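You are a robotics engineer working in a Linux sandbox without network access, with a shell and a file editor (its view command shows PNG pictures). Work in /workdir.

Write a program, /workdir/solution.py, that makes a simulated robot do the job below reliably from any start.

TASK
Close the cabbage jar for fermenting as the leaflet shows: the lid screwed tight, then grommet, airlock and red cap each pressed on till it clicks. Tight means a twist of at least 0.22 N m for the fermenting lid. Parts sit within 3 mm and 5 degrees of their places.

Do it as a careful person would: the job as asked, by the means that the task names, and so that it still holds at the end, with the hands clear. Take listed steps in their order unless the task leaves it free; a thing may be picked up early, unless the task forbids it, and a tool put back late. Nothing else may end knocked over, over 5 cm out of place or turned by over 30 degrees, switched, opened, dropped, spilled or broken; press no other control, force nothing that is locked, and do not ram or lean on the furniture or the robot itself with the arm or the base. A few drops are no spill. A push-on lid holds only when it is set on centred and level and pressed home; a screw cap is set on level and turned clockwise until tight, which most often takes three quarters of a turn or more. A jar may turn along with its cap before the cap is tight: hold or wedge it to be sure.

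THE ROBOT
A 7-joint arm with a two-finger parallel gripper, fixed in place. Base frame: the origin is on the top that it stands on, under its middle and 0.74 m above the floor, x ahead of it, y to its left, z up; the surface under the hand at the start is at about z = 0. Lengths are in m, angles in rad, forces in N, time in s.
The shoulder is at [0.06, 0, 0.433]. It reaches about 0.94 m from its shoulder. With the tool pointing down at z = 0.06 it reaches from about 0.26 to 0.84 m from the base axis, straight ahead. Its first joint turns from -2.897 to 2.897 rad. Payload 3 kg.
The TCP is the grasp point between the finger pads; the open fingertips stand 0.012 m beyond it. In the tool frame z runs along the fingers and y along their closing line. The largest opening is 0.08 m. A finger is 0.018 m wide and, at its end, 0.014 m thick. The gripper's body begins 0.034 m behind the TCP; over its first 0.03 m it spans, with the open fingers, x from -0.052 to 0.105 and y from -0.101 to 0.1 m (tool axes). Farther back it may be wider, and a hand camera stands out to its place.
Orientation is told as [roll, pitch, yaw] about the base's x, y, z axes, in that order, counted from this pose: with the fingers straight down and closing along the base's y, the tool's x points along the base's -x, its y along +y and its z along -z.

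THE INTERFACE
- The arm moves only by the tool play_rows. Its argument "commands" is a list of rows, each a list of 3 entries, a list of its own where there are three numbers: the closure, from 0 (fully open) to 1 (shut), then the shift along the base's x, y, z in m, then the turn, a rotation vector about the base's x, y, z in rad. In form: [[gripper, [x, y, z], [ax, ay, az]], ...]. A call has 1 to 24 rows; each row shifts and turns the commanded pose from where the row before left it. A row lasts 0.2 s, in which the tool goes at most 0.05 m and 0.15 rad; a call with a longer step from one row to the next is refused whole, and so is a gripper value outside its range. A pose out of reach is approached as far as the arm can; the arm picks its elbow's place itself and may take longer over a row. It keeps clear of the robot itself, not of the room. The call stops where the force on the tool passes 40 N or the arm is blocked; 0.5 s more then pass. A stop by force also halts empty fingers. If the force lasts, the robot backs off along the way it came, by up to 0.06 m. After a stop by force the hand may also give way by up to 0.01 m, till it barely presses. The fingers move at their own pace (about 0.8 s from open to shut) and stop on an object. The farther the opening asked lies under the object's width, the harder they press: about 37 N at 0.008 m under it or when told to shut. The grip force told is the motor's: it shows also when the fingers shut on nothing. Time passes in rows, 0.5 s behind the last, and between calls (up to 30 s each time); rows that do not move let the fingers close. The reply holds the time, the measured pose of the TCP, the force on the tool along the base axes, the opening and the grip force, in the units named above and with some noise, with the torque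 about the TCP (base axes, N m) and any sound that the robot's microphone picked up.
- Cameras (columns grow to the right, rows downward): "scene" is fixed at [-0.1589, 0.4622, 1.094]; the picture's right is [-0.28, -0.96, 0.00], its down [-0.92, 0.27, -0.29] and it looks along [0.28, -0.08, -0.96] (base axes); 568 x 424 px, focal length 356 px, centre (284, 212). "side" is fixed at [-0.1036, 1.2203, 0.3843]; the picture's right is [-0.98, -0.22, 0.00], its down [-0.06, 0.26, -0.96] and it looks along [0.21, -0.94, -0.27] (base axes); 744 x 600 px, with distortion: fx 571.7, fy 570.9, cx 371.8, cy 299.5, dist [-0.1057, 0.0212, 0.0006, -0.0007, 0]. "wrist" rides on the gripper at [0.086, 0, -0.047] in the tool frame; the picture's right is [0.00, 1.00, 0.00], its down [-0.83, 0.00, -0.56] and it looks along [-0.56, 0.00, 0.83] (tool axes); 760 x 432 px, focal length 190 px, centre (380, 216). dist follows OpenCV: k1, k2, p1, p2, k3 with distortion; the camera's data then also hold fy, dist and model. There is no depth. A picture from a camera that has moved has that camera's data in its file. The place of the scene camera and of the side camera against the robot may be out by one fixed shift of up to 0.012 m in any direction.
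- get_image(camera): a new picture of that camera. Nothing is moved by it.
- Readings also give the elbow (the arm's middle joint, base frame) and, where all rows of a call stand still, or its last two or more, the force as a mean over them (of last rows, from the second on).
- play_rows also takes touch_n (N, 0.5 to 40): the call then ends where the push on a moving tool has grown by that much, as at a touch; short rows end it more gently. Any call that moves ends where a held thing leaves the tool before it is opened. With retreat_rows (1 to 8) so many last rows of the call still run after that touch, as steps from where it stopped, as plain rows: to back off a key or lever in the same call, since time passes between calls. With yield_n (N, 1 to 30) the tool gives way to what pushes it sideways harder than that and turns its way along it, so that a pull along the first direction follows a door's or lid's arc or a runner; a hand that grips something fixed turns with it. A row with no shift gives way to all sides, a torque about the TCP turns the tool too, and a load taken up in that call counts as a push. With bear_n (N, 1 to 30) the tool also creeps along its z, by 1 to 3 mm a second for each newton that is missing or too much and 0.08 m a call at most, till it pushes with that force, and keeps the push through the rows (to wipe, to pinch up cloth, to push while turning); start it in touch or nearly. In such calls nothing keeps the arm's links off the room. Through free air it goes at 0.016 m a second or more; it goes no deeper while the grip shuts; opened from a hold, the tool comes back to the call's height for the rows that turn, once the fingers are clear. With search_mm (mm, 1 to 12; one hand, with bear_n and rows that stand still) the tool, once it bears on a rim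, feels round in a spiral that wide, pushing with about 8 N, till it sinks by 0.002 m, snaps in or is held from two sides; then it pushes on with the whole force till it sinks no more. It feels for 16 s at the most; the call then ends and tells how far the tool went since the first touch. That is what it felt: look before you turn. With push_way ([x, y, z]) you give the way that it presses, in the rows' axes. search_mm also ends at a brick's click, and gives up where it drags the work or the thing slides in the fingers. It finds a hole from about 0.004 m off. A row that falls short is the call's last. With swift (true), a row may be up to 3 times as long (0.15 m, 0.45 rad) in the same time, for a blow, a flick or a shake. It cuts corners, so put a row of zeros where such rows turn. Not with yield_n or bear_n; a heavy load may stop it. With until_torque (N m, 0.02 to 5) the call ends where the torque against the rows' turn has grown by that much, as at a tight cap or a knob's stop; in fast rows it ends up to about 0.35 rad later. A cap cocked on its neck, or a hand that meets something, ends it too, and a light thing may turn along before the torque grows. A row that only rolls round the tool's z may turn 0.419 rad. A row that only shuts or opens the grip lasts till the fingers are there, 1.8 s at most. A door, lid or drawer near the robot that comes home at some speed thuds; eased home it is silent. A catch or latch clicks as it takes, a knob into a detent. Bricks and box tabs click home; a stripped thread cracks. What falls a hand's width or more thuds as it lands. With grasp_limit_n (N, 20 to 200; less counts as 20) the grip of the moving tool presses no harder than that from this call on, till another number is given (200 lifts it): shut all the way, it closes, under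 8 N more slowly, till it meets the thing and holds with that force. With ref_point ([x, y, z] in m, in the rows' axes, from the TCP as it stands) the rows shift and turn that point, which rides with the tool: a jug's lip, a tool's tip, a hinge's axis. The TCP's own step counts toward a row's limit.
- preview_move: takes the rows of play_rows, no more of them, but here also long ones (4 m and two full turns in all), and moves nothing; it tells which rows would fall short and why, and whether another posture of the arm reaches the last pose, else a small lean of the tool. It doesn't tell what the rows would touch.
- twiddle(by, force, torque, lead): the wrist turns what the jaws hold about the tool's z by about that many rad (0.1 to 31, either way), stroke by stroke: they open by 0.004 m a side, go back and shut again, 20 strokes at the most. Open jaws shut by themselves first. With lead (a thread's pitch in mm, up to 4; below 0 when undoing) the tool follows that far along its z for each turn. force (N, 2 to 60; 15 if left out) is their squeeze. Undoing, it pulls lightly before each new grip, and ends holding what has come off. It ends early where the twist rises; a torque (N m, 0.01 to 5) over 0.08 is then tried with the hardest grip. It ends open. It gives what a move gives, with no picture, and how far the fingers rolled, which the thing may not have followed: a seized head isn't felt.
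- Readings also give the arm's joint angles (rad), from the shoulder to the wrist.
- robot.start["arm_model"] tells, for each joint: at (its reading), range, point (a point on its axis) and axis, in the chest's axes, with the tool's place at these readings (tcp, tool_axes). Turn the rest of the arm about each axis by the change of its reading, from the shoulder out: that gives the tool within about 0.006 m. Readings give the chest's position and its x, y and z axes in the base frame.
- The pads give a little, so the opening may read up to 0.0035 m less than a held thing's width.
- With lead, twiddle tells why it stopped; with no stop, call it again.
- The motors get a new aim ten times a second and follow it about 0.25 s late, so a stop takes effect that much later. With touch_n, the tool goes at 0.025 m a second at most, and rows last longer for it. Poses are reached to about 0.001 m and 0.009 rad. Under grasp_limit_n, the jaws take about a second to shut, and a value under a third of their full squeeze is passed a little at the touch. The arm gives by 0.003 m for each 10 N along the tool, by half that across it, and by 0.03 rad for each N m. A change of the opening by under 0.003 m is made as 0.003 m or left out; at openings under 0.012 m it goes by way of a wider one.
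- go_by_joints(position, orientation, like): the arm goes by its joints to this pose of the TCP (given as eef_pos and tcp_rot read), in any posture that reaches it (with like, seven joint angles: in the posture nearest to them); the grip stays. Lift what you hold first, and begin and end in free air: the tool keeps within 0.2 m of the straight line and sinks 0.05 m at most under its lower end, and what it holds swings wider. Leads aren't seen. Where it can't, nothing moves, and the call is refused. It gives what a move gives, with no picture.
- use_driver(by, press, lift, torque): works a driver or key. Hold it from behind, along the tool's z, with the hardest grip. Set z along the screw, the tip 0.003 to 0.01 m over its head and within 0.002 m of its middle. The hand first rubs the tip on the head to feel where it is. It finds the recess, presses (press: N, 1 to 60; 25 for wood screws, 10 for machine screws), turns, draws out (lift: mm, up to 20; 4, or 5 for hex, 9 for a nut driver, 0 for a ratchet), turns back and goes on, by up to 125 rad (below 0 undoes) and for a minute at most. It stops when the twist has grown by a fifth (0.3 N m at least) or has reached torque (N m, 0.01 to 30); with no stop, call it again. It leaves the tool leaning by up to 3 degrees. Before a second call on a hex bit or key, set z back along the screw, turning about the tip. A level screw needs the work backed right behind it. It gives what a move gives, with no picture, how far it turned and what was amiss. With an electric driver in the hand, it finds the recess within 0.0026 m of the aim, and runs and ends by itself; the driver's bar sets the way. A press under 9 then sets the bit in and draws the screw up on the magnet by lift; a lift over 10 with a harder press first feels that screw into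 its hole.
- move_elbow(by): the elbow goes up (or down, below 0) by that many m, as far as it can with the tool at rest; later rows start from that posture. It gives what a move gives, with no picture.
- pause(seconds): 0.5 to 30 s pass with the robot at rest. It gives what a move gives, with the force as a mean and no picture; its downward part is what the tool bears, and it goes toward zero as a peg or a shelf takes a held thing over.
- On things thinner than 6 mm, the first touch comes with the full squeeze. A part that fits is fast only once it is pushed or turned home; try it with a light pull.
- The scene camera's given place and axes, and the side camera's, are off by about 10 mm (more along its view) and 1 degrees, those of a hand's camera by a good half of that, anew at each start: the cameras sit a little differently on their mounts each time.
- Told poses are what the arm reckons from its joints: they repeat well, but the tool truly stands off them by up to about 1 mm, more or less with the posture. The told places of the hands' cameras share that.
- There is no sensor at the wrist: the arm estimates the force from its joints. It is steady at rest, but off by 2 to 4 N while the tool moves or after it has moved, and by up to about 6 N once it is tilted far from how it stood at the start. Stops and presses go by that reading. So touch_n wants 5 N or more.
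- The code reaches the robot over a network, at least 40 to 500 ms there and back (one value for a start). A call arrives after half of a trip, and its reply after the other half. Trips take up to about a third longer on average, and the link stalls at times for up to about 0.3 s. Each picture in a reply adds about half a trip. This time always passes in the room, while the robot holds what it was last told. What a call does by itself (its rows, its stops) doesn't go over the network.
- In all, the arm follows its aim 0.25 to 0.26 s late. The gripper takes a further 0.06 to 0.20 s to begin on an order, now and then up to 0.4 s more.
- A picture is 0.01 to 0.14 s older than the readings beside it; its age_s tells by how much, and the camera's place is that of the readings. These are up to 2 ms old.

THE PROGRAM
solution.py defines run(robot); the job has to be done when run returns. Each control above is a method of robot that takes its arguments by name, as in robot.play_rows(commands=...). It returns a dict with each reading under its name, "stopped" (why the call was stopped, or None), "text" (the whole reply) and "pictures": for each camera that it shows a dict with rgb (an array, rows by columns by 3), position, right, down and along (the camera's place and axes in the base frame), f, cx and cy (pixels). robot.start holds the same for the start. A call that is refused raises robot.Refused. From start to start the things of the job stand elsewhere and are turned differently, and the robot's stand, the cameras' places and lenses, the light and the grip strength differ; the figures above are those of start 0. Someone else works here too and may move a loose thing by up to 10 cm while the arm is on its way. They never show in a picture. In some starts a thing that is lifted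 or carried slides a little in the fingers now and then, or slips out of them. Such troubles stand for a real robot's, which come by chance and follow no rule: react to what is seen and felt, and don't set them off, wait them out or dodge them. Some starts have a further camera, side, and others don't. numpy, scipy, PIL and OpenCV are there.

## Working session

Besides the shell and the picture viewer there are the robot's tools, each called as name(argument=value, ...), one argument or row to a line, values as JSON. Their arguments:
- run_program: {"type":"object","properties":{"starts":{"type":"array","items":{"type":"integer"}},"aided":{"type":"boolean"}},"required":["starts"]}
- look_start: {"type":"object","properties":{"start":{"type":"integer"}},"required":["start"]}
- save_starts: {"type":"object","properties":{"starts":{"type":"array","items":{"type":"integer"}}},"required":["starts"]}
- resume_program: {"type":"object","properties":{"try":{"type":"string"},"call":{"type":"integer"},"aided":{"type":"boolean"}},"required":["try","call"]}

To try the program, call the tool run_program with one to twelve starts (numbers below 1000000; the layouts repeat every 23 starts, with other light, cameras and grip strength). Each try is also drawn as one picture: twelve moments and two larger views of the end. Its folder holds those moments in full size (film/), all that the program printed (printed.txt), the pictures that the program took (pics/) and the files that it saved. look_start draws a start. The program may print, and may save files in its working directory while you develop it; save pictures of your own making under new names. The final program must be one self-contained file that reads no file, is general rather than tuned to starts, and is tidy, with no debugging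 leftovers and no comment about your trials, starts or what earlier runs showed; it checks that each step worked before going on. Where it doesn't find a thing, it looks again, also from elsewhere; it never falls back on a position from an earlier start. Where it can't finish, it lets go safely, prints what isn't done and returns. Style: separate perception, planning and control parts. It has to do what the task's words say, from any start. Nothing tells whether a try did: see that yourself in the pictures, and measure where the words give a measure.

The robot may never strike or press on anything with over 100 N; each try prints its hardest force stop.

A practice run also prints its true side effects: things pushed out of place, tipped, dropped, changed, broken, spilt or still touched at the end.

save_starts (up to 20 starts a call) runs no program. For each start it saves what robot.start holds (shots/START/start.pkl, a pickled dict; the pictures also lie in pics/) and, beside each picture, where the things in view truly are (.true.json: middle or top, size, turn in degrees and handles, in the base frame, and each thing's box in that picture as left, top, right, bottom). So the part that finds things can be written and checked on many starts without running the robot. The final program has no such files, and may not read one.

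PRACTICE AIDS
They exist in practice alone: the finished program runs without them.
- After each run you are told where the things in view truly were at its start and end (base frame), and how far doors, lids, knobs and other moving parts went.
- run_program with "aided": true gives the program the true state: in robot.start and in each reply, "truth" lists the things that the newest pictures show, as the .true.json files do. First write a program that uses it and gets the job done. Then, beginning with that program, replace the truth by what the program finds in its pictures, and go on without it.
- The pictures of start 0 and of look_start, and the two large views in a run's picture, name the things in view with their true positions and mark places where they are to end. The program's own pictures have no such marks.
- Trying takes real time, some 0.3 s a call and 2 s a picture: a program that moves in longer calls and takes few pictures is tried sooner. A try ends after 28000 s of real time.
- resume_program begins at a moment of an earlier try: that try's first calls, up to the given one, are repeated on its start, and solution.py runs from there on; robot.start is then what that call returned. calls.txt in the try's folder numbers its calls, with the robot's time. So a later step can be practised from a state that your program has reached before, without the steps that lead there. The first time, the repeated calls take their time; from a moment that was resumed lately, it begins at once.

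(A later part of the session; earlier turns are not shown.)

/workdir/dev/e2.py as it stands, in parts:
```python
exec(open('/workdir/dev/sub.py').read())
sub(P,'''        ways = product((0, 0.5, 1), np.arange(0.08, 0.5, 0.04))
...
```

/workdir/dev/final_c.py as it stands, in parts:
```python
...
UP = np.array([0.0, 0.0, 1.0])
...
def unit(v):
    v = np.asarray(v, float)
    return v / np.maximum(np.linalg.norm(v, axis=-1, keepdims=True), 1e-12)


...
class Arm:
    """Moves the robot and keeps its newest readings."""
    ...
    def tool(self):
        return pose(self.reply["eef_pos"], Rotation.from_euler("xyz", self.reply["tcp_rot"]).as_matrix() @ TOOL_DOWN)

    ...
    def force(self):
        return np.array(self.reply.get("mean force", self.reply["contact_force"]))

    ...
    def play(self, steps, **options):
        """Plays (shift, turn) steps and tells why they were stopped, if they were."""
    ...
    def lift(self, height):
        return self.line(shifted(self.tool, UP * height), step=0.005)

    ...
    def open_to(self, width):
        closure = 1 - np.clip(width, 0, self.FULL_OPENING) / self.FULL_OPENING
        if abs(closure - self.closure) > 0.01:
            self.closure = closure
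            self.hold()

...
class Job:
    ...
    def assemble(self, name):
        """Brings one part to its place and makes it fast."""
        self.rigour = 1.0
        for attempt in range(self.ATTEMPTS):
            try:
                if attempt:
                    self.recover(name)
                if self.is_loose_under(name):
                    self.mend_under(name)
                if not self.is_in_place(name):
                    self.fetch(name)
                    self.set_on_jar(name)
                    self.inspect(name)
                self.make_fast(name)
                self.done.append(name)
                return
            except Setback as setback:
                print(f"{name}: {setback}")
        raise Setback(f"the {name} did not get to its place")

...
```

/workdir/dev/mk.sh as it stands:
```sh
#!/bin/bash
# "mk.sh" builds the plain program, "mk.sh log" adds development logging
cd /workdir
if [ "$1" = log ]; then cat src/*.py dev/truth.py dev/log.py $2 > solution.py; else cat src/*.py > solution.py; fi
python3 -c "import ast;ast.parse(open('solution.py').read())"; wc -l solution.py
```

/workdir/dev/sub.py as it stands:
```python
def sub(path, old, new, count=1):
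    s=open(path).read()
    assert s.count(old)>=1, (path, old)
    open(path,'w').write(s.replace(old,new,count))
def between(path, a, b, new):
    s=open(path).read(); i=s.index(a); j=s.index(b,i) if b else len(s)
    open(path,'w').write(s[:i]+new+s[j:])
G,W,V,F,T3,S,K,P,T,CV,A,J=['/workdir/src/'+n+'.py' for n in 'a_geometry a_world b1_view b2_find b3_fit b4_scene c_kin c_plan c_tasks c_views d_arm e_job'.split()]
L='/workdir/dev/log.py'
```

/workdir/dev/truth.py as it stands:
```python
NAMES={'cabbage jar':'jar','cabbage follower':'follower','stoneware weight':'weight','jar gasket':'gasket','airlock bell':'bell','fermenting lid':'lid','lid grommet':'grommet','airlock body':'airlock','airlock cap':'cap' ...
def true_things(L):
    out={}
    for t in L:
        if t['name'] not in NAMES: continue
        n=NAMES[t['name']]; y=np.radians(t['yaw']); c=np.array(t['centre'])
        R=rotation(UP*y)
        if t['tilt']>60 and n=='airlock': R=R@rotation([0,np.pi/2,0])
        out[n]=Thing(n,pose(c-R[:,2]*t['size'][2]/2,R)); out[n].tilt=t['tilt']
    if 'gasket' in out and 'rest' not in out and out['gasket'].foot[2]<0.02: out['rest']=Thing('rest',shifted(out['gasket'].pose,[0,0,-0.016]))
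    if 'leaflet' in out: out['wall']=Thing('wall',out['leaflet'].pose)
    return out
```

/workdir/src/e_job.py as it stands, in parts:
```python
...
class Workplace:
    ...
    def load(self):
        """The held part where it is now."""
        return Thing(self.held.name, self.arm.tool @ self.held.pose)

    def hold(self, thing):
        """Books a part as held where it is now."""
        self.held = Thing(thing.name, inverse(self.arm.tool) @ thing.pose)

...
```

```bash
cd /workdir && cat src/a_geometry.py src/b1_view.py src/b2_find.py; cat /tmp/lint.py | head -40
```

```text
"""Closes the cabbage jar as its leaflet shows.

Order of assembly: follower, weight, gasket, lid, grommet, airlock, bell, red cap.

Geometry     poses, and the shapes of the things.
Perception   finds things in the hand camera's pictures: roughly by their tint, then exactly by their edges.
Planning     chooses holds, postures and paths that keep clear of everything.
Control      moves the arm, grips, presses and twists.
The job      takes each part to the jar, checks it by sight, touch and sound, and retries what went wrong.

Poses are 4 x 4 matrices in the base frame; lengths are in metres.
"""
from contextlib import suppress
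from dataclasses import dataclass, field, replace
from functools import cached_property
from itertools import pairwise, product

import cv2
import numpy as np
from scipy.spatial.transform import Rotation

# =============================================================================
# Geometry
# =============================================================================

UP = np.array([0.0, 0.0, 1.0])
TOOL_DOWN = np.diag([-1.0, 1.0, -1.0])
ALL_ROUND = np.radians(np.arange(0, 360, 10))


def unit(v):
    v = np.asarray(v, float)
    return v / np.maximum(np.linalg.norm(v, axis=-1, keepdims=True), 1e-12)


def rotation(vector):
    return Rotation.from_rotvec(vector).as_matrix()


def rotation_vector(matrix):
    return Rotation.from_matrix(matrix).as_rotvec()


def heading(angle):
    return np.array([np.cos(angle), np.sin(angle), 0.0])


def angle_between(a, b):
    return float(np.arccos(np.clip(unit(a) @ unit(b), -1.0, 1.0)))


def turn_onto(a, b):
    """The smallest rotation that takes direction a to direction b."""
    axis = np.cross(a, b)
    if np.linalg.norm(axis) < 1e-9:
        axis = np.cross(a, [0.3, 0.8, 0.5])
    return rotation(unit(axis) * angle_between(a, b))


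def pose(position=(0, 0, 0), axes=None):
    matrix = np.eye(4)
    matrix[:3, 3] = position
    if axes is not None:
        matrix[:3, :3] = axes
    return matrix


def inverse(matrix):
    return pose(-matrix[:3, :3].T @ matrix[:3, 3], matrix[:3, :3].T)


def transform(matrix, points):
    return np.asarray(points) @ matrix[:3, :3].T + matrix[:3, 3]


def shifted(matrix, shift):
    return pose(matrix[:3, 3] + shift, matrix[:3, :3])


def spun(matrix, angle):
    """A pose turned about its own z axis."""
    return matrix @ pose(axes=rotation(UP * angle))


def pose_gap(a, b):
    """The shift and the turn, in base axes, that lead from pose a to pose b."""
    return b[:3, 3] - a[:3, 3], rotation_vector(b[:3, :3] @ a[:3, :3].T)


def tilt_of(matrix):
    return angle_between(matrix[:3, 2], UP)


def circle(radius, height, count):
    angles = np.arange(count) * 2 * np.pi / count
    return np.c_[radius * np.cos(angles), radius * np.sin(angles), np.full(count, height)]


# =============================================================================
# Perception
# =============================================================================

class Camera:
    """The hand camera: its lens, its told place on the tool and a measured correction of that."""

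    def __init__(self, picture, tool):
        focal = picture["f"]
        self.lens = np.array([[focal, 0, picture["cx"] - 0.5], [0, focal, picture["cy"] - 0.5], [0, 0, 1]])
        self.told_mount = inverse(tool) @ self.told_pose(picture)
        self.correction = np.eye(4)

    @staticmethod
    def told_pose(picture):
        axes = np.array([picture["right"], picture["down"], picture["along"]]).T
        return pose(picture["position"], Rotation.from_matrix(axes).as_matrix())

    @property
    def mount(self):
        return self.told_mount @ self.correction

    def pixels(self, points):
        """Pixels of points that are given in the camera's own axes."""
        return points[..., :2] / np.maximum(points[..., 2:], 0.005) * self.lens[0, 0] + self.lens[:2, 2]


class Grid:
    """Cells on a level plane; columns run along x and rows along y."""

    def __init__(self, middle, half_width, step):
        count = 2 * int(half_width / step) + 1
        self.step, self.size = step, (count, count)
        self.corner = np.asarray(middle, float)[:2] - step * (count // 2)
        self.x, self.y = np.meshgrid(*(self.corner[:, None] + step * np.arange(count)))

    def points(self, height):
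        return np.dstack([self.x, self.y, np.full_like(self.x, height)])


class View:
    """One picture of the hand camera."""

    def __init__(self, camera, picture, opening):
        self.camera = camera
        self.opening = opening
        self.tool = camera.told_pose(picture) @ inverse(camera.told_mount)
        self.rgb = cv2.GaussianBlur(picture["rgb"].astype(np.float32), (0, 0), 0.6)
        self.shape = self.rgb.shape[:2]

    @property
    def pose(self):
        return self.tool @ self.camera.mount

    @property
    def eye(self):
        return self.pose[:3, 3]

    def project(self, points):
        return self.camera.pixels(transform(inverse(self.pose), points))

    def unhidden(self, hulls=(), margin=2):
        """1 where the picture shows neither the gripper nor one of the given convex bodies."""
        boxes = [((-0.02, -0.3, -0.08), (0.023, 0.3, -0.0335))]
        for side in (-1, 1):
            for half, inner, outer, low, high in FINGER_BOXES:
                faces = side * (self.opening / 2 + np.array([inner, outer]))
                boxes.append(((-half, faces[0], low), (half, faces[1], high)))
        mask = np.ones(self.shape, np.uint8)
        for corners in [transform(self.tool, box_corners(box)) for box in boxes] + list(hulls):
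            cv2.fillConvexPoly(mask, cv2.convexHull(self._outline(corners)), 0)
        return cv2.erode(mask, np.ones((2 * margin + 1,) * 2), borderValue=0).astype(np.float32)

    def _outline(self, corners):
        """Pixels that span the part of a convex body that lies before the camera."""
        local = transform(inverse(self.pose), corners)
        before, behind = local[local[:, 2] > 0.01], local[local[:, 2] <= 0.01]
        share = (before[:, None, 2:] - 0.01) / (before[:, None, 2:] - behind[:, 2:])
        cuts = (before[:, None] + share * (behind - before[:, None])).reshape(-1, 3)
        pixels = self.camera.pixels(np.vstack([before, cuts]))
        return pixels.round().astype(np.int32) if len(pixels) else np.full((1, 2), -9, np.int32)

    @cached_property
    def beside_gripper(self):
        return self.unhidden()

    @cached_property
    def tints(self):
        """Brightness, redness and blueness of each pixel, as logarithms against the wood around it."""
        colours = np.log(self.rgb + 12) @ np.array([[1 / 3, 1, 0], [1 / 3, -1, -1], [1 / 3, 0, 1]], np.float32)
        small = colours[::6, ::6]
        wood = self.beside_gripper[::6, ::6] * (small[..., 1] > small[..., 2] + 0.15)
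        usual = np.median(small[wood > 0] if wood.any() else small.reshape(-1, 3), axis=0)
        weight = wood * np.exp(-(((small - usual) / (0.45, 0.12, 0.16)) ** 2).sum(-1)).astype(np.float32)
        sums = cv2.GaussianBlur(np.dstack([(small - usual) * weight[..., None], weight]), (0, 0), 7)
        return colours - cv2.resize(usual + sums[..., :3] / (sums[..., 3:] + 0.02), self.shape[::-1])

    def likeness(self, tints):
        """How much of each pixel, from 0 to 1, could be a thing with one of these tints."""
        scale = np.array([0.25, 0.07, 0.05], np.float32)
        seen, likeness = self.tints / scale, np.zeros(self.shape, np.float32)
        for wanted in np.array(tints, np.float32) / scale:
            strength = np.linalg.norm(wanted)
            share = np.clip(seen @ wanted / strength ** 2, 0, 1.5)
            astray = np.linalg.norm(seen - share[..., None] * wanted, axis=-1) / (1 + 0.25 * share * strength)
            likeness = np.maximum(likeness, np.minimum(share / 0.8, 1) * np.exp(-astray ** 2 / 2))
        return likeness

    def from_above(self, image, grid, height):
        """The image as it falls on a level plane, sampled on a grid."""
        plane = np.array([[grid.step, 0, grid.corner[0]], [0, grid.step, grid.corner[1]], [0, 0, height], [0, 0, 1]])
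        homography = self.camera.lens @ (inverse(self.pose) @ plane)[:3]
        return cv2.warpPerspective(image, homography, grid.size, flags=cv2.INTER_LINEAR | cv2.WARP_INVERSE_MAP)

    def steepness(self, grid, height):
        """A weight for each cell: high right under the camera, zero behind it."""
        rays = grid.points(height) - self.eye
        return (rays @ self.pose[:3, 2] > 0.02) * (rays[..., 2] ** 2 / (rays ** 2).sum(-1)) ** 2


# How a thing looks: its tints against the wood, and the heights of its own at which they show best.
LOOKS = {
    "leaflet": ([(0.50, -0.18, 0.17)], (-0.02, 0.02, 0.09, 0.17, 0.245, 0.285)),
    "jar": ([(0.47, -0.21, -0.05)], (0.090,)),
    "lid": ([(-0.05, -0.56, 0.00)], (0.020,)),
    "follower": ([(0.63, -0.19, 0.21)], (0.004,)),
    "cap": ([(-0.12, 0.73, 0.17)], (0.010,)),
    "bell": ([(0.10, -0.56, 0.46)], (0.015, 0.032)),
    "gasket": ([(0.02, 0.28, -0.15)], (0.003,)),
    "rest": ([(0.34, -0.04, -0.04)], (0.003, 0.014)),
    "block": ([(0.34, -0.03, -0.06)], (0.022,)),
    "weight": ([(-0.14, 0.03, 0.09), (-0.36, 0.14, -0.02)], (0.012,)),
    "airlock": ([(0.55, -0.23, 0.23)], (0.030, 0.060)),
    "grommet": ([(-0.90, -0.17, 0.20)], (0.015,)),
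}
STANDS_ON = {("rest", "gasket"), ("gasket", "rest"), ("airlock", "block")}


def hull_of(thing):
    """Points that span a thing."""
    if thing.name in TUBES:
        points = [circle(outer, z, 16) for _, outer, bottom, top in TUBES[thing.name] for z in (bottom, top)]
    elif thing.name == "leaflet":
        points = [leaflet_face(), box_corners(BOXES["leaflet"][0]) * (1, 1, 0)]
    else:
        points = [box_corners(box) for box in BOXES[thing.name]]
    return transform(thing.pose, np.vstack(points))


def lying(name, direction):
    """The pose of a round part that lies on the table with its middle over the origin."""
    axes = rotation(UP * direction) @ rotation([0, np.pi / 2, 0])
    return pose(UP * radius_of(name) - axes[:, 2] * length_of(name) / 2, axes)


def evidence(views, name, grid, heights, hulls):
    """For each height, how much the views agree that the thing's tint fills each cell."""
    totals, weights = np.zeros((2, len(heights)) + grid.x.shape, np.float32)
    for view in views:
        unhidden = view.unhidden(hulls)
        image = np.dstack([view.likeness(LOOKS[name][0]) * unhidden, unhidden])
        for total, weight, height in zip(totals, weights, heights):
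            seen = view.from_above(image, grid, height) * view.steepness(grid, height)[..., None]
            total += seen[..., 0]
            weight += seen[..., 1]
    return totals / (weights + 0.03)


def shows_blue(views, point):
    """Whether the views show the bell's blue at a point, rather than the grey of the airlock's cup."""
    tints = np.vstack([sample(view.tints, view.project(point + circle(0.004, 0, 8))[None])[0] for view in views])
    return np.mean(tints[:, 2] - tints[:, 1]) > 0.85


def cross_sections(thing, points, step):
    """Which points lie in a thing and which just around it; the leaflet counts as its flat face."""
    if thing.name == "leaflet":
        local, (foot, _, corner, ridge) = transform(inverse(thing.pose), points), leaflet_face()
        on_plane = np.abs((local - foot) @ unit(np.cross([1, 0, 0], ridge - foot))) < step
        beyond = np.max([np.abs(local[..., 0]) - corner[0], -local[..., 2], local[..., 2] - corner[2]], axis=0)
        return on_plane & (beyond < 0), on_plane & (beyond > 0) & (beyond < 0.04)
    distance = thing_distance(points, thing)
    return distance < step / 4, (distance > 0.004) & (distance < 0.004 + max(0.010, 3 * step))


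def locate(views, name, stances, grid, others, count=1):
    """The best places for a thing in one of the given stances, each with a score up to 1.

    A place scores where the thing's tint fills its cross section and ends around it.
    """
    upright = stances[0][2, 2] > 0.5
    heights = stances[0][2, 3] + np.array(LOOKS[name][1] if upright else [0.0])
    hulls = [hull_of(other) for other in others] + [box_corners(box) for box in STAND_BOXES]
    layers = evidence(views, name, grid, heights, hulls)
    extent = max(np.hypot(*hull_of(Thing(name, stance))[:, :2].T).max() for stance in stances)
    window = Grid((0, 0), extent + 0.004 + max(0.010, 4 * grid.step), grid.step)
    best, best_stance = np.zeros(grid.x.shape), np.zeros(grid.x.shape, int)
    for number, stance in enumerate(stances):
        inside, around = cross_sections(Thing(name, stance), np.array([window.points(h) for h in heights]), grid.step)
        kernels = inside / inside.sum() - around / around.sum()
        scores = sum(cv2.filter2D(layer, -1, kernel) for layer, kernel in zip(layers, kernels))
        if name == "leaflet":
            scores *= grid.points(0) @ stance[:3, 1] > 0.3
        best_stance[scores > best] = number
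        best = np.maximum(best, scores)
    best *= (np.hypot(grid.x, grid.y) < FARTHEST) & (stand_distance(grid.points(0.05)) > 0.01)
    places = []
    for _ in range(count):
        cell = np.unravel_index(np.argmax(best), best.shape)
        places.append((Thing(name, shifted(stances[best_stance[cell]], grid.points(0)[cell])), float(best[cell])))
        best *= np.hypot(grid.x - grid.x[cell], grid.y - grid.y[cell]) > extent
    return places
import ast,re,collections
src=open('/workdir/solution.py').read(); t=ast.parse(src)
names=collections.Counter(re.findall(r'[A-Za-z_]\w*',src))
defs=set()
for n in ast.walk(t):
    if isinstance(n,(ast.FunctionDef,ast.ClassDef)): defs.add(n.name)
    if isinstance(n,ast.Name) and isinstance(n.ctx,ast.Store): defs.add(n.id)
    if isinstance(n,ast.Attribute) and isinstance(n.ctx,ast.Store): defs.add(n.attr)
    if isinstance(n,ast.alias): defs.add(n.asname or n.name)
print('once:',[d for d in defs if names[d]<2])
for f in ast.walk(t):
    if isinstance(f,ast.FunctionDef):
        used={n.id for n in ast.walk(f) if isinstance(n,ast.Name) and isinstance(n.ctx,ast.Load)}
        st={n.id for n in ast.walk(f) if isinstance(n,ast.Name) and isinstance(n.ctx,ast.Store)}|{a.arg for a in f.args.args}
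        un=[x for x in st-used if x not in('_','self')]
        if un: print('unused in',f.name,un)
for i,l in enumerate(src.splitlines(),1):
    if len(l)>120: print(i,len(l),l.strip()[:130])
print('no docstring:',[f.name for f in ast.walk(t) if isinstance(f,(ast.FunctionDef,ast.ClassDef)) and not ast.get_docstring(f) and f.end_lineno-f.lineno>5])
print('blank runs',[m.start() for m in re.finditer(r'\n{4,}',src)], 'tight defs',re.findall(r'[^\n]\n\n?(?:def|class) \w+',src))
```

```bash
cd /workdir && python3 - <<'E'
import pickle,os,numpy as np
L=[]
for run in sorted(os.listdir('runs')):
    if int(run[:3])<56 or not os.path.exists(f'runs/{run}/fits.pkl'): continue
    rec=pickle.load(open(f'runs/{run}/fits.pkl','rb'))[3]
    J=[(r['truth']['jar'],r['truth'].get('lid')) for r in rec if 'jar' in r['truth']]
    a=[j for j,l in J if l and np.hypot(*(np.array(l['centre'])-j['centre'])[:2])<0.01]
    if len(a)>1: L.append((round((a[-1]['yaw']-a[0]['yaw']+180)%360-180),round(1000*np.hypot(*(np.array(a[-1]['centre'])-a[0]['centre'])[:2])),run))
print(len(L)); print(sorted(L)[:12]); print(sorted(L,key=lambda x:-x[1])[:6])
E
grep -n -A12 'screw_lid' runs/096_start269/printed.txt | cut -c1-260
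```

```text
98
[(-17, 3, '058_start54'), (-17, 4, '085_start215'), (-14, 3, '096_start269'), (-13, 1, '060_start47'), (-12, 2, '056_start16'), (-9, 1, '060_start68'), (-8, 0, '081_start222'), (-8, 1, '058_start51'), (-8, 2, '056_start1'), (-7, 0, '096_start261'), (-7, 1, '057_start16'), (-7, 1, '087_start231')]
[(-17, 4, '085_start215'), (-17, 3, '058_start54'), (-14, 3, '096_start269'), (-8, 2, '056_start1'), (-12, 2, '056_start16'), (-6, 2, '057_start21')]
73:screw_lid t 535.2 [ 0.3429 -0.1956  0.237 ]
74-   stop t 549.2 [0.343, -0.1954, 0.1743] [-0.7, 1.7, 2.8] stopped in row 12: the force on the tool changed by as much as was ask
75-   stop t 572.8 [0.3432, -0.1949, 0.1706] [-1.4, 0.8, 2.1] stopped in row 5: the force on the tool changed by as much as was aske
76-   stop t 601.6 [0.3433, -0.195, 0.1718] [-1.3, 0.9, 0.3] the twist at the wrist rose to the torque asked for
77-   stop t 603.6 [0.343, -0.1949, 0.1685] [-1.7, 0.0, 1.5] stopped in row 6: the force on the tool changed by as much as was aske
78-   stop t 617.2 [0.3421, -0.1933, 0.1684] [-1.4, 1.7, 3.4] stopped in row 8: the force on the tool changed by as much as was aske
79-   stop t 639.4 [0.3427, -0.1908, 0.1711] [0.8, 1.4, 0.6] the twist at the wrist rose to the torque asked for
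80-   stop t 641.3 [0.3428, -0.1904, 0.1684] [-0.2, 1.6, 1.8] stopped in row 5: the force on the tool changed by as much as was aske
81-press_home lid t 644.3 [ 0.3426 -0.1907  0.2006]
82-take grommet t 644.3 [ 0.3426 -0.1907  0.2006]
83-  pic 54 fit grommet 1 conf 0.67 moved [-0.5 -0.6  0. ] err [ 0.1 -0.8 -0.1] tilt 0/0 w 0.0445
84-  pic 55 fit grommet 1 conf 0.57 moved [-0.5  0.1  0. ] err [-0.4 -0.7 -0.1] tilt 0/1 w 0.0189
85-set_on_jar grommet t 670.3 [ 0.2074 -0.2488  0.0932]
```

```bash
cd /workdir && for r in 058_start54 085_start215 060_start47 056_start16; do echo $r; grep -A10 'screw_lid' runs/$r/printed.txt | grep stop | cut -c1-130; grep twiddle runs/$r/calls.txt; done; python3 - <<'E'
import glob,collections,re
C=collections.Counter()
for f in glob.glob('/workdir/runs/0[5-9]*/printed.txt'):
    t=open(f).read()
    if 'screw_lid' not in t: continue
    s=t.split('screw_lid')[1].split('press_home')[0]
    C[''.join('R' if 'rose' in l else 'f' if 'force on the tool changed' in l else '?' for l in s.splitlines() if 'stop t' in l)]+=1
print(C)
E
```

```text
058_start54
   stop t 388.3 [0.312, 0.211, 0.1741] [1.5, 0.2, 0.4] stopped in row 12: the force on the tool changed by as much as was ask
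   stop t 412.8 [0.3127, 0.2111, 0.1701] [1.5, -0.7, -0.8] stopped in row 6: the force on the tool changed by as much as was aske
   stop t 449.0 [0.3124, 0.2107, 0.1705] [1.1, 0.0, -0.4] the twist at the wrist rose to the torque asked for
   stop t 451.1 [0.3122, 0.2107, 0.1681] [1.8, -0.4, -0.1] stopped in row 5: the force on the tool changed by as much as was aske
   stop t 484.6 [0.3119, 0.2107, 0.1724] [1.7, 0.4, -0.3] the twist at the wrist rose to the torque asked for
   stop t 487.0 [0.3119, 0.2104, 0.1682] [0.9, -0.1, 0.4] stopped in row 7: the force on the tool changed by as much as was aske
202 410.6 s twiddle
205 449.0 s twiddle
208 484.6 s twiddle
085_start215
   stop t 351.4 [0.3122, 0.212, 0.1742] [-0.1, -0.9, 1.7] stopped in row 3: the force on the tool changed by as much as was aske
   stop t 383.7 [0.3124, 0.2114, 0.1702] [-1.5, 0.5, 1.3] stopped in row 5: the force on the tool changed by as much as was aske
   stop t 431.3 [0.3099, 0.2112, 0.1724] [-1.5, 0.7, 0.2] the twist at the wrist rose to the torque asked for
   stop t 433.5 [0.3102, 0.2108, 0.1682] [-0.9, 0.3, 2.5] stopped in row 7: the force on the tool changed by as much as was aske
   stop t 447.4 [0.3086, 0.2111, 0.1712] [0.5, 0.1, 0.1] the twist at the wrist rose to the torque asked for
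   stop t 449.5 [0.3083, 0.2113, 0.168] [-0.1, 0.7, 1.7] stopped in row 6: the force on the tool changed by as much as was aske
192 381.9 s twiddle
195 431.3 s twiddle
198 447.4 s twiddle
060_start47
   stop t 462.4 [0.3835, 0.2535, 0.1741] [0.9, -1.1, 0.2] stopped in row 12: the force on the tool changed by as much as was ask
   stop t 487.3 [0.3833, 0.2536, 0.1701] [0.3, -1.4, 0.8] stopped in row 6: the force on the tool changed by as much as was aske
   stop t 517.3 [0.3835, 0.2544, 0.1704] [-0.7, -1.0, -0.4] the twist at the wrist rose to the torque asked for
   stop t 519.2 [0.3834, 0.2545, 0.168] [-0.3, -0.8, 0.6] stopped in row 5: the force on the tool changed by as much as was aske
   stop t 561.1 [0.3831, 0.2527, 0.1723] [0.8, 0.0, 0.2] the twist at the wrist rose to the torque asked for
   stop t 563.1 [0.383, 0.2528, 0.168] [-0.2, 0.8, 0.7] stopped in row 6: the force on the tool changed by as much as was aske
250 485.2 s twiddle
253 517.3 s twiddle
256 561.1 s twiddle
056_start16
   stop t 435.0 [0.3431, -0.196, 0.1739] [0.7, -1.7, 0.5] stopped in row 12: the force on the tool changed by as much as was ask
   stop t 457.8 [0.3429, -0.1953, 0.1701] [-0.3, -1.0, 0.4] stopped in row 5: the force on the tool changed by as much as was aske
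   stop t 494.0 [0.3429, -0.195, 0.171] [-0.7, -1.0, 0.4] the twist at the wrist rose to the torque asked for
   stop t 495.8 [0.3427, -0.1945, 0.168] [-0.3, -0.7, -0.3] stopped in row 6: the force on the tool changed by as much as was aske
   stop t 533.7 [0.3423, -0.1954, 0.1728] [0.4, -1.1, 0.7] the twist at the wrist rose to the torque asked for
   stop t 535.8 [0.3423, -0.1956, 0.1678] [-0.1, -0.8, 1.1] stopped in row 7: the force on the tool changed by as much as was aske
288 456.2 s twiddle
291 494.0 s twiddle
294 533.7 s twiddle
Counter({'ffRfRf': 94, '?fRfRf': 1, 'f?f?f?f?ff?f': 1, 'ffRffRf': 1})
```

```bash
cd /workdir && python3 - <<'E'
exec(open('/workdir/dev/sub.py').read())
sub(J,'''    except Setback as setback:
        print(f"Stopped: {setback}. Not done:''','''    except Exception as trouble:  # whatever went wrong, the hand has to end empty and clear
        print(f"Stopped: {trouble}. Not done:''')
E
dev/mk.sh; python3 /tmp/lint.py; tail -14 solution.py; cp solution.py dev/final_c.py
```

```text
2125 solution.py
once: []
unused in evidence ['weight', 'total']
no docstring: ['thing_distance', 'run', '__init__', '__init__', '__init__']
blank runs [] tight defs [')\nclass Thing', '=\n\nclass Camera', 's\nclass Match', '=\n\nclass Kinematics', ')\nclass Move', ')\nclass Handling', ')\nclass Hold', '=\n\nclass Setback', '=\n\nclass Workplace']
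                self.let_go(PICK_RISE)
            self.place.go(plan_view(self.planner, bearing_of(self.arm.tool[:3, 3]), 0.4, 0.38, 0, 0, 0.08))


def run(robot):
    job = Job(robot)
    try:
        job.place.survey()
        for name in ORDER:
            job.assemble(name)
        print("The jar is closed.")
    except Exception as trouble:  # whatever went wrong, the hand has to end empty and clear
        print(f"Stopped: {trouble}. Not done: {', '.join(name for name in ORDER if name not in job.done)}.")
    job.withdraw()
```

run_program(
  starts=[272,273,274,275,276,277,278,279,280,281,282,283],
)

```text
start 272: the program ran to its end; ended at 763 s after 496 calls; force stops 0; side effects: none; picture: runs/097_start272/film.png
truly, at the start (base frame, m): cabbage jar middle [0.315, 0.314, 0.075], turned -93.0 degrees; cabbage follower middle [0.116, 0.279, 0.023], turned 26.0 degrees; stoneware weight middle [0.186, 0.509, 0.014], turned 169.0 degrees; jar gasket middle [0.359, 0.58, 0.018], turned -70.0 degrees; airlock bell middle [0.479, -0.129, 0.018], turned -89.0 degrees; fermenting lid middle [0.504, 0.356, 0.019], turned 87.0 degrees; lid grommet middle [0.484, -0.028, 0.009], turned -43.0 degrees; airlock body middle [0.327, 0.143, 0.018], turned 9.0 degrees; airlock cap middle [0.46, -0.062, 0.006], turned 99.0 degrees; sauerkraut leaflet middle [0.671, 0.039, 0.133], turned -89.0 degrees; airlock block middle [0.232, 0.088, 0.012], turned -110.0 degrees
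truly, at the end (base frame, m): cabbage jar middle [0.315, 0.314, 0.075], turned -96.0 degrees; cabbage follower middle [0.315, 0.314, 0.115], turned -17.0 degrees; stoneware weight middle [0.315, 0.314, 0.111], turned 157.0 degrees; jar gasket middle [0.316, 0.315, 0.132], turned -131.0 degrees; airlock bell middle [0.316, 0.314, 0.208], turned -99.0 degrees; fermenting lid middle [0.315, 0.314, 0.153], turned -106.0 degrees; lid grommet middle [0.315, 0.314, 0.171], turned 8.0 degrees; airlock body middle [0.315, 0.314, 0.201], turned 156.0 degrees; airlock cap middle [0.315, 0.314, 0.237], turned 89.0 degrees; airlock block middle [0.232, 0.088, 0.012], turned -110.0 degrees
The jar is closed.

start 273: the program ran to its end; ended at 959 s after 570 calls; force stops 0; side effects: none; picture: runs/097_start273/film.png
truly, at the start (base frame, m): cabbage jar middle [0.384, 0.086, 0.075], turned -84.0 degrees; cabbage follower middle [0.231, 0.268, 0.023], turned -147.0 degrees; stoneware weight middle [0.238, 0.513, 0.014], turned -165.0 degrees; jar gasket middle [0.444, 0.363, 0.018], turned -51.0 degrees; airlock bell middle [0.249, -0.266, 0.018], turned -43.0 degrees; fermenting lid middle [0.402, -0.11, 0.019], turned -124.0 degrees; lid grommet middle [0.36, -0.256, 0.009], turned -103.0 degrees; airlock body middle [0.244, 0.103, 0.018], turned -162.0 degrees; airlock cap middle [0.395, -0.325, 0.006], turned 140.0 degrees; sauerkraut leaflet middle [0.621, -0.236, 0.133], turned -88.0 degrees; airlock block middle [0.26, -0.11, 0.012], turned -90.0 degrees
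truly, at the end (base frame, m): cabbage jar middle [0.383, 0.086, 0.075], turned -87.0 degrees; cabbage follower middle [0.383, 0.086, 0.115], turned 170.0 degrees; stoneware weight middle [0.384, 0.086, 0.111], turned 142.0 degrees; jar gasket middle [0.382, 0.086, 0.132], turned 107.0 degrees; airlock bell middle [0.383, 0.085, 0.208], turned 26.0 degrees; fermenting lid middle [0.383, 0.086, 0.153], turned 83.0 degrees; lid grommet middle [0.383, 0.086, 0.171], turned -58.0 degrees; airlock body middle [0.383, 0.086, 0.201], turned 23.0 degrees; airlock cap middle [0.383, 0.086, 0.239], turned -170.0 degrees; airlock block middle [0.26, -0.11, 0.012], turned -90.0 degrees
grommet: it is not where it was
The jar is closed.

start 274: the program ran to its end; ended at 761 s after 487 calls; force stops 0; side effects: none; picture: runs/097_start274/film.png
truly, at the start (base frame, m): cabbage jar middle [0.12, 0.424, 0.075], turned 45.0 degrees; cabbage follower middle [0.339, 0.545, 0.023], turned 152.0 degrees; stoneware weight middle [0.106, 0.779, 0.014], turned -63.0 degrees; jar gasket middle [0.338, 0.778, 0.018], turned -74.0 degrees; airlock bell middle [0.369, 0.012, 0.018], turned -138.0 degrees; fermenting lid middle [0.37, 0.26, 0.019], turned -90.0 degrees; lid grommet middle [0.268, 0.109, 0.009], turned -78.0 degrees; airlock body middle [0.278, 0.399, 0.018], turned 73.0 degrees; airlock cap middle [0.343, 0.128, 0.006], turned 89.0 degrees; airlock block middle [0.21, 0.24, 0.012], turned -90.0 degrees
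truly, at the end (base frame, m): cabbage jar middle [0.12, 0.424, 0.075], turned 41.0 degrees; cabbage follower middle [0.12, 0.424, 0.115], turned 168.0 degrees; stoneware weight middle [0.12, 0.424, 0.111], turned 104.0 degrees; jar gasket middle [0.12, 0.424, 0.132], turned -106.0 degrees; airlock bell middle [0.12, 0.424, 0.208], turned -60.0 degrees; fermenting lid middle [0.12, 0.424, 0.153], turned 6.0 degrees; lid grommet middle [0.12, 0.424, 0.171], turned -29.0 degrees; airlock body middle [0.12, 0.424, 0.201], turned 77.0 degrees; airlock cap middle [0.12, 0.424, 0.239], turned 59.0 degrees; airlock block middle [0.21, 0.24, 0.012], turned -90.0 degrees
The jar is closed.

start 275: the program ran to its end; ended at 709 s after 478 calls; force stops 0; side effects: none; picture: runs/097_start275/film.png
truly, at the start (base frame, m): cabbage jar middle [0.318, 0.411, 0.075], turned 141.0 degrees; cabbage follower middle [0.17, 0.616, 0.023], turned 3.0 degrees; stoneware weight middle [0.126, 0.786, 0.014], turned 39.0 degrees; jar gasket middle [0.331, 0.691, 0.018], turned -93.0 degrees; airlock bell middle [0.184, 0.395, 0.018], turned 24.0 degrees; fermenting lid middle [0.289, 0.176, 0.019], turned -6.0 degrees; lid grommet middle [0.289, -0.029, 0.009], turned -55.0 degrees; airlock body middle [0.08, 0.394, 0.018], turned -138.0 degrees; airlock cap middle [0.313, 0.042, 0.006], turned 154.0 degrees; gasket rest middle [0.331, 0.691, 0.008], turned -93.0 degrees
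truly, at the end (base frame, m): cabbage jar middle [0.318, 0.411, 0.075], turned 138.0 degrees; cabbage follower middle [0.318, 0.41, 0.115], turned -40.0 degrees; stoneware weight middle [0.318, 0.41, 0.111], turned -173.0 degrees; jar gasket middle [0.318, 0.409, 0.132], turned -17.0 degrees; airlock bell middle [0.318, 0.411, 0.208], turned -75.0 degrees; fermenting lid middle [0.318, 0.411, 0.153], turned -169.0 degrees; lid grommet middle [0.318, 0.411, 0.171], turned 15.0 degrees; airlock body middle [0.318, 0.411, 0.201], turned 50.0 degrees; airlock cap middle [0.318, 0.41, 0.239], turned -158.0 degrees; airlock block middle [0.16, 0.19, 0.012], turned -90.0 degrees
The jar is closed.

start 276: the program ran to its end; ended at 972 s after 533 calls; force stops 0; side effects: none; picture: runs/097_start276/film.png
truly, at the start (base frame, m): cabbage jar middle [0.301, 0.401, 0.075], turned 179.0 degrees; cabbage follower middle [0.205, 0.611, 0.023], turned 84.0 degrees; stoneware weight middle [-0.009, 0.607, 0.014], turned -89.0 degrees; jar gasket middle [0.4, 0.6, 0.018], turned -111.0 degrees; airlock bell middle [0.295, -0.019, 0.018], turned 96.0 degrees; fermenting lid middle [0.376, 0.231, 0.019], turned -98.0 degrees; lid grommet middle [0.155, 0.397, 0.009], turned -143.0 degrees; airlock body middle [0.192, -0.027, 0.018], turned 5.0 degrees; airlock cap middle [0.155, 0.293, 0.006], turned -43.0 degrees; sauerkraut leaflet middle [0.585, 0.156, 0.133], turned -87.0 degrees; airlock block middle [0.21, 0.14, 0.012], turned -90.0 degrees
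truly, at the end (base frame, m): cabbage jar middle [0.3, 0.401, 0.075], turned 172.0 degrees; cabbage follower middle [0.299, 0.401, 0.115], turned 58.0 degrees; stoneware weight middle [0.3, 0.401, 0.111], turned 84.0 degrees; jar gasket middle [0.298, 0.402, 0.132], turned -45.0 degrees; airlock bell middle [0.3, 0.4, 0.208], turned 156.0 degrees; fermenting lid middle [0.3, 0.401, 0.153], turned 145.0 degrees; lid grommet middle [0.3, 0.401, 0.171], turned 25.0 degrees; airlock body middle [0.3, 0.401, 0.201], turned 29.0 degrees; airlock cap middle [0.3, 0.401, 0.237], turned -63.0 degrees; airlock block middle [0.21, 0.14, 0.012], turned -90.0 degrees
The jar is closed.

start 277: the program ran to its end; ended at 998 s after 519 calls; force stops 0; side effects: none; picture: runs/097_start277/film.png
truly, at the start (base frame, m): cabbage jar middle [0.384, 0.254, 0.075], turned 30.0 degrees; cabbage follower middle [0.68, 0.282, 0.023], turned -153.0 degrees; stoneware weight middle [0.711, 0.521, 0.014], turned -83.0 degrees; jar gasket middle [0.768, 0.095, 0.018], turned -128.0 degrees; airlock bell middle [0.329, -0.219, 0.018], turned -61.0 degrees; fermenting lid middle [0.497, -0.05, 0.019], turned -173.0 degrees; lid grommet middle [0.3, -0.158, 0.009], turned 38.0 degrees; airlock body middle [0.575, 0.158, 0.018], turned -15.0 degrees; airlock cap middle [0.427, -0.173, 0.006], turned -139.0 degrees; airlock block middle [0.318, 0.021, 0.012], turned -135.0 degrees
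truly, at the end (base frame, m): cabbage jar middle [0.383, 0.254, 0.075], turned 30.0 degrees; cabbage follower middle [0.384, 0.253, 0.115], turned -84.0 degrees; stoneware weight middle [0.384, 0.254, 0.111], turned 106.0 degrees; jar gasket middle [0.384, 0.253, 0.132], turned 49.0 degrees; airlock bell middle [0.383, 0.253, 0.208], turned 88.0 degrees; fermenting lid middle [0.383, 0.254, 0.153], turned 66.0 degrees; lid grommet middle [0.383, 0.254, 0.171], turned 107.0 degrees; airlock body middle [0.383, 0.254, 0.201], turned 38.0 degrees; airlock cap middle [0.383, 0.254, 0.239], turned 109.0 degrees; airlock block middle [0.318, 0.021, 0.012], turned -135.0 degrees
The jar is closed.

start 278: the program ran to its end; ended at 903 s after 582 calls; force stops 0; side effects: none; picture: runs/097_start278/film.png
truly, at the start (base frame, m): cabbage jar middle [0.416, -0.09, 0.075], turned 156.0 degrees; cabbage follower middle [0.578, 0.126, 0.023], turned 92.0 degrees; stoneware weight middle [0.196, 0.075, 0.014], turned -142.0 degrees; jar gasket middle [0.34, 0.185, 0.018], turned -61.0 degrees; airlock bell middle [0.699, -0.471, 0.018], turned 60.0 degrees; fermenting lid middle [0.714, -0.143, 0.019], turned -30.0 degrees; lid grommet middle [0.67, -0.371, 0.009], turned 143.0 degrees; airlock body middle [0.829, -0.305, 0.018], turned -45.0 degrees; airlock cap middle [0.621, -0.052, 0.006], turned -153.0 degrees; gasket rest middle [0.34, 0.185, 0.008], turned -61.0 degrees
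truly, at the end (base frame, m): cabbage jar middle [0.415, -0.09, 0.075], turned 153.0 degrees; cabbage follower middle [0.415, -0.09, 0.115], turned 89.0 degrees; stoneware weight middle [0.416, -0.09, 0.111], turned 30.0 degrees; jar gasket middle [0.414, -0.09, 0.132], turned -123.0 degrees; airlock bell middle [0.415, -0.089, 0.208], turned -87.0 degrees; fermenting lid middle [0.415, -0.09, 0.153], turned -123.0 degrees; lid grommet middle [0.415, -0.09, 0.171], turned -171.0 degrees; airlock body middle [0.415, -0.09, 0.201], turned -23.0 degrees; airlock cap middle [0.415, -0.09, 0.239], turned -173.0 degrees
lid: it has slipped out of the fingers
The jar is closed.

start 279: the program ran to its end; ended at 912 s after 602 calls; force stops 0; side effects: none; picture: runs/097_start279/film.png
truly, at the start (base frame, m): cabbage jar middle [0.681, 0.118, 0.075], turned -72.0 degrees; cabbage follower middle [0.537, 0.405, 0.023], turned 116.0 degrees; stoneware weight middle [0.715, 0.531, 0.014], turned 38.0 degrees; jar gasket middle [0.774, 0.381, 0.018], turned -140.0 degrees; airlock bell middle [0.459, 0.191, 0.018], turned -114.0 degrees; fermenting lid middle [0.49, 0.021, 0.019], turned -134.0 degrees; lid grommet middle [0.446, 0.319, 0.009], turned -89.0 degrees; airlock body middle [0.195, 0.122, 0.018], turned -79.0 degrees; airlock cap middle [0.358, -0.115, 0.006], turned 122.0 degrees; airlock block middle [0.318, 0.092, 0.012], turned -135.0 degrees; sauerkraut leaflet middle [0.503, -0.266, 0.133], turned -138.0 degrees
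truly, at the end (base frame, m): cabbage jar middle [0.68, 0.117, 0.075], turned -73.0 degrees; cabbage follower middle [0.68, 0.116, 0.115], turned -17.0 degrees; stoneware weight middle [0.68, 0.116, 0.111], turned 116.0 degrees; jar gasket middle [0.679, 0.117, 0.132], turned -10.0 degrees; airlock bell middle [0.681, 0.119, 0.208], turned -145.0 degrees; fermenting lid middle [0.68, 0.117, 0.153], turned -56.0 degrees; lid grommet middle [0.68, 0.117, 0.171], turned -91.0 degrees; airlock body middle [0.68, 0.117, 0.201], turned 127.0 degrees; airlock cap middle [0.68, 0.117, 0.238], turned -19.0 degrees; airlock block middle [0.318, 0.092, 0.012], turned -135.0 degrees
follower: it is not where it was
The jar is closed.

start 280: the program ran to its end; ended at 945 s after 629 calls; force stops 0; side effects: none; picture: runs/097_start280/film.png
truly, at the start (base frame, m): cabbage jar middle [0.424, 0.144, 0.075], turned 98.0 degrees; cabbage follower middle [0.197, 0.18, 0.023], turned -114.0 degrees; stoneware weight middle [0.251, 0.387, 0.014], turned -7.0 degrees; jar gasket middle [0.473, 0.382, 0.018], turned -70.0 degrees; airlock bell middle [0.223, -0.32, 0.018], turned 30.0 degrees; fermenting lid middle [0.407, -0.058, 0.019], turned 52.0 degrees; lid grommet middle [0.368, -0.192, 0.009], turned -51.0 degrees; airlock body middle [0.21, 0.044, 0.018], turned -62.0 degrees; airlock cap middle [0.286, -0.247, 0.006], turned 24.0 degrees; sauerkraut leaflet middle [0.644, -0.053, 0.133], turned -89.0 degrees; gasket rest middle [0.473, 0.382, 0.008], turned -70.0 degrees
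truly, at the end (base frame, m): cabbage jar middle [0.423, 0.144, 0.075], turned 93.0 degrees; cabbage follower middle [0.422, 0.144, 0.115], turned -144.0 degrees; stoneware weight middle [0.423, 0.145, 0.111], turned -41.0 degrees; jar gasket middle [0.423, 0.146, 0.132], turned -33.0 degrees; airlock bell middle [0.424, 0.145, 0.208], turned -88.0 degrees; fermenting lid middle [0.423, 0.144, 0.153], turned -153.0 degrees; lid grommet middle [0.423, 0.144, 0.171], turned -79.0 degrees; airlock body middle [0.423, 0.144, 0.201], turned 71.0 degrees; airlock cap middle [0.423, 0.144, 0.238], turned 179.0 degrees; sauerkraut leaflet middle [0.644, -0.053, 0.133], turned -89.0 degrees
follower: it has slipped out of the fingers
The jar is closed.

start 281: the program ran to its end; ended at 1012 s after 526 calls; force stops 0; side effects: none; picture: runs/097_start281/film.png
truly, at the start (base frame, m): cabbage jar middle [0.62, 0.17, 0.075], turned -168.0 degrees; cabbage follower middle [0.471, 0.341, 0.023], turned -49.0 degrees; stoneware weight middle [0.665, 0.456, 0.014], turned -7.0 degrees; jar gasket middle [0.795, 0.324, 0.018], turned -152.0 degrees; airlock bell middle [0.391, 0.084, 0.018], turned 77.0 degrees; fermenting lid middle [0.502, 0.015, 0.019], turned -132.0 degrees; lid grommet middle [0.342, -0.048, 0.009], turned 130.0 degrees; airlock body middle [0.218, 0.046, 0.018], turned -24.0 degrees; airlock cap middle [0.424, -0.163, 0.006], turned -123.0 degrees; sauerkraut leaflet middle [0.572, -0.256, 0.133], turned -145.0 degrees
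truly, at the end (base frame, m): cabbage jar middle [0.619, 0.17, 0.075], turned -171.0 degrees; cabbage follower middle [0.619, 0.17, 0.115], turned -131.0 degrees; stoneware weight middle [0.62, 0.17, 0.111], turned 171.0 degrees; jar gasket middle [0.62, 0.17, 0.132], turned -2.0 degrees; airlock bell middle [0.62, 0.171, 0.208], turned 137.0 degrees; fermenting lid middle [0.619, 0.17, 0.153], turned -84.0 degrees; lid grommet middle [0.619, 0.17, 0.171], turned 163.0 degrees; airlock body middle [0.619, 0.17, 0.201], turned -85.0 degrees; airlock cap middle [0.62, 0.17, 0.239], turned 87.0 degrees; airlock block middle [0.277, 0.163, 0.012], turned -120.0 degrees
The jar is closed.

start 282: the program ran to its end; ended at 1015 s after 585 calls; force stops 0; side effects: none; picture: runs/097_start282/film.png
truly, at the start (base frame, m): cabbage jar middle [0.43, 0.543, 0.075], turned 108.0 degrees; cabbage follower middle [0.166, 0.58, 0.023], turned 160.0 degrees; stoneware weight middle [0.192, 0.804, 0.014], turned -120.0 degrees; jar gasket middle [0.369, 0.743, 0.018], turned -90.0 degrees; airlock bell middle [0.26, 0.136, 0.018], turned -154.0 degrees; fermenting lid middle [0.392, 0.268, 0.019], turned 101.0 degrees; lid grommet middle [0.276, 0.564, 0.009], turned -154.0 degrees; airlock body middle [0.206, 0.411, 0.018], turned 28.0 degrees; airlock cap middle [0.45, 0.084, 0.006], turned -38.0 degrees; sauerkraut leaflet middle [0.614, 0.205, 0.133], turned -93.0 degrees; airlock block middle [0.26, 0.29, 0.012], turned -90.0 degrees
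truly, at the end (base frame, m): cabbage jar middle [0.43, 0.543, 0.075], turned 106.0 degrees; cabbage follower middle [0.431, 0.543, 0.115], turned -72.0 degrees; stoneware weight middle [0.431, 0.543, 0.111], turned 157.0 degrees; jar gasket middle [0.431, 0.542, 0.132], turned 39.0 degrees; airlock bell middle [0.431, 0.543, 0.208], turned -123.0 degrees; fermenting lid middle [0.43, 0.543, 0.153], turned -57.0 degrees; lid grommet middle [0.43, 0.543, 0.171], turned 126.0 degrees; airlock body middle [0.43, 0.543, 0.201], turned 134.0 degrees; airlock cap middle [0.43, 0.543, 0.237], turned 32.0 degrees; airlock block middle [0.26, 0.29, 0.012], turned -90.0 degrees
lid: it is not in the hand
The jar is closed.

start 283: the program ran to its end; ended at 821 s after 494 calls; force stops 0; side effects: none; picture: runs/097_start283/film.png
truly, at the start (base frame, m): cabbage jar middle [0.425, 0.15, 0.075], turned -111.0 degrees; cabbage follower middle [0.224, 0.053, 0.023], turned 171.0 degrees; stoneware weight middle [0.029, 0.403, 0.014], turned -121.0 degrees; jar gasket middle [0.3, 0.406, 0.018], turned -29.0 degrees; airlock bell middle [0.442, -0.204, 0.018], turned -126.0 degrees; fermenting lid middle [0.575, 0.022, 0.019], turned -35.0 degrees; lid grommet middle [0.356, -0.083, 0.009], turned 0.0 degrees; airlock body middle [0.709, -0.207, 0.018], turned 122.0 degrees; airlock cap middle [0.665, -0.086, 0.006], turned -140.0 degrees; gasket rest middle [0.3, 0.406, 0.008], turned -29.0 degrees; enamel mug middle [0.318, 0.658, 0.04], turned -5.0 degrees
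truly, at the end (base frame, m): cabbage jar middle [0.425, 0.15, 0.075], turned -113.0 degrees; cabbage follower middle [0.426, 0.149, 0.115], turned 59.0 degrees; stoneware weight middle [0.425, 0.149, 0.111], turned -14.0 degrees; jar gasket middle [0.426, 0.149, 0.132], turned -170.0 degrees; airlock bell middle [0.426, 0.15, 0.208], turned 124.0 degrees; fermenting lid middle [0.425, 0.15, 0.153], turned 82.0 degrees; lid grommet middle [0.425, 0.15, 0.171], turned -133.0 degrees; airlock body middle [0.425, 0.15, 0.201], turned 37.0 degrees; airlock cap middle [0.425, 0.15, 0.239], turned 180.0 degrees; airlock block middle [0.474, -0.106, 0.012], turned -45.0 degrees
The jar is closed.
```

```bash
cd /workdir && tail -12 runs/096_start261/calls.txt; grep -n 'HEARD' runs/096_start261/printed.txt | cut -c1-120; cat > /tmp/probe_cap.py <<'E'
def run(robot):
    arm=Arm(robot); arm.closure=1.0
    def show(tag):
        o=robot.get_image(camera='wrist'); T={NAMES.get(t['name']):t for t in o.get('truth',[])}
        print(tag,arm.reply['eef_pos'],np.round(arm.force,1),{k:(T[k]['centre'],T[k]['tilt']) for k in ('cap','airlock','grommet') if k in T},o.get('heard'))
    arm.hold(3); show('start'); z=arm.tool.copy()
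    way=0.0008*(-UP-0.15*unit(arm.tool[:3,3]*(1,1,0))); idle=arm.force
    for i in range(14):
        load=arm.force-idle
        arm.play([(way+0.0001*load*(1,1,0),np.zeros(3))]+[arm.STILL]*2); show('push %d'%i)
        if arm.force[2]-idle[2]>16: break
    arm.lift(0.03); arm.open_to(0.08); arm.hold(3); show('end')
    print(' '*1900+'.')
E
dev/mk.sh log /tmp/probe_cap.py
```

```text
458 773.8 s play_rows
459 774.7 s play_rows
460 776.0 s play_rows
461 778.4 s play_rows
462 780.2 s play_rows
463 781.5 s play_rows
464 784.2 s play_rows
465 785.7 s play_rows
466 787.5 s go_by_joints
467 789.2 s go_by_joints
468 790.3 s play_rows
469 790.5 s get_image
77:   HEARD snap t 492.9 [0.312, 0.2106, 0.192] [3.1, 0.2, 7.5]
103:   HEARD snap t 654.5 [0.313, 0.2102, 0.2523] [0.5, -0.6, 11.7]
132:   HEARD snap t 778.4 [0.3117, 0.2105, 0.2564] [1.3, -0.8, 0.6]
2272 solution.py
```

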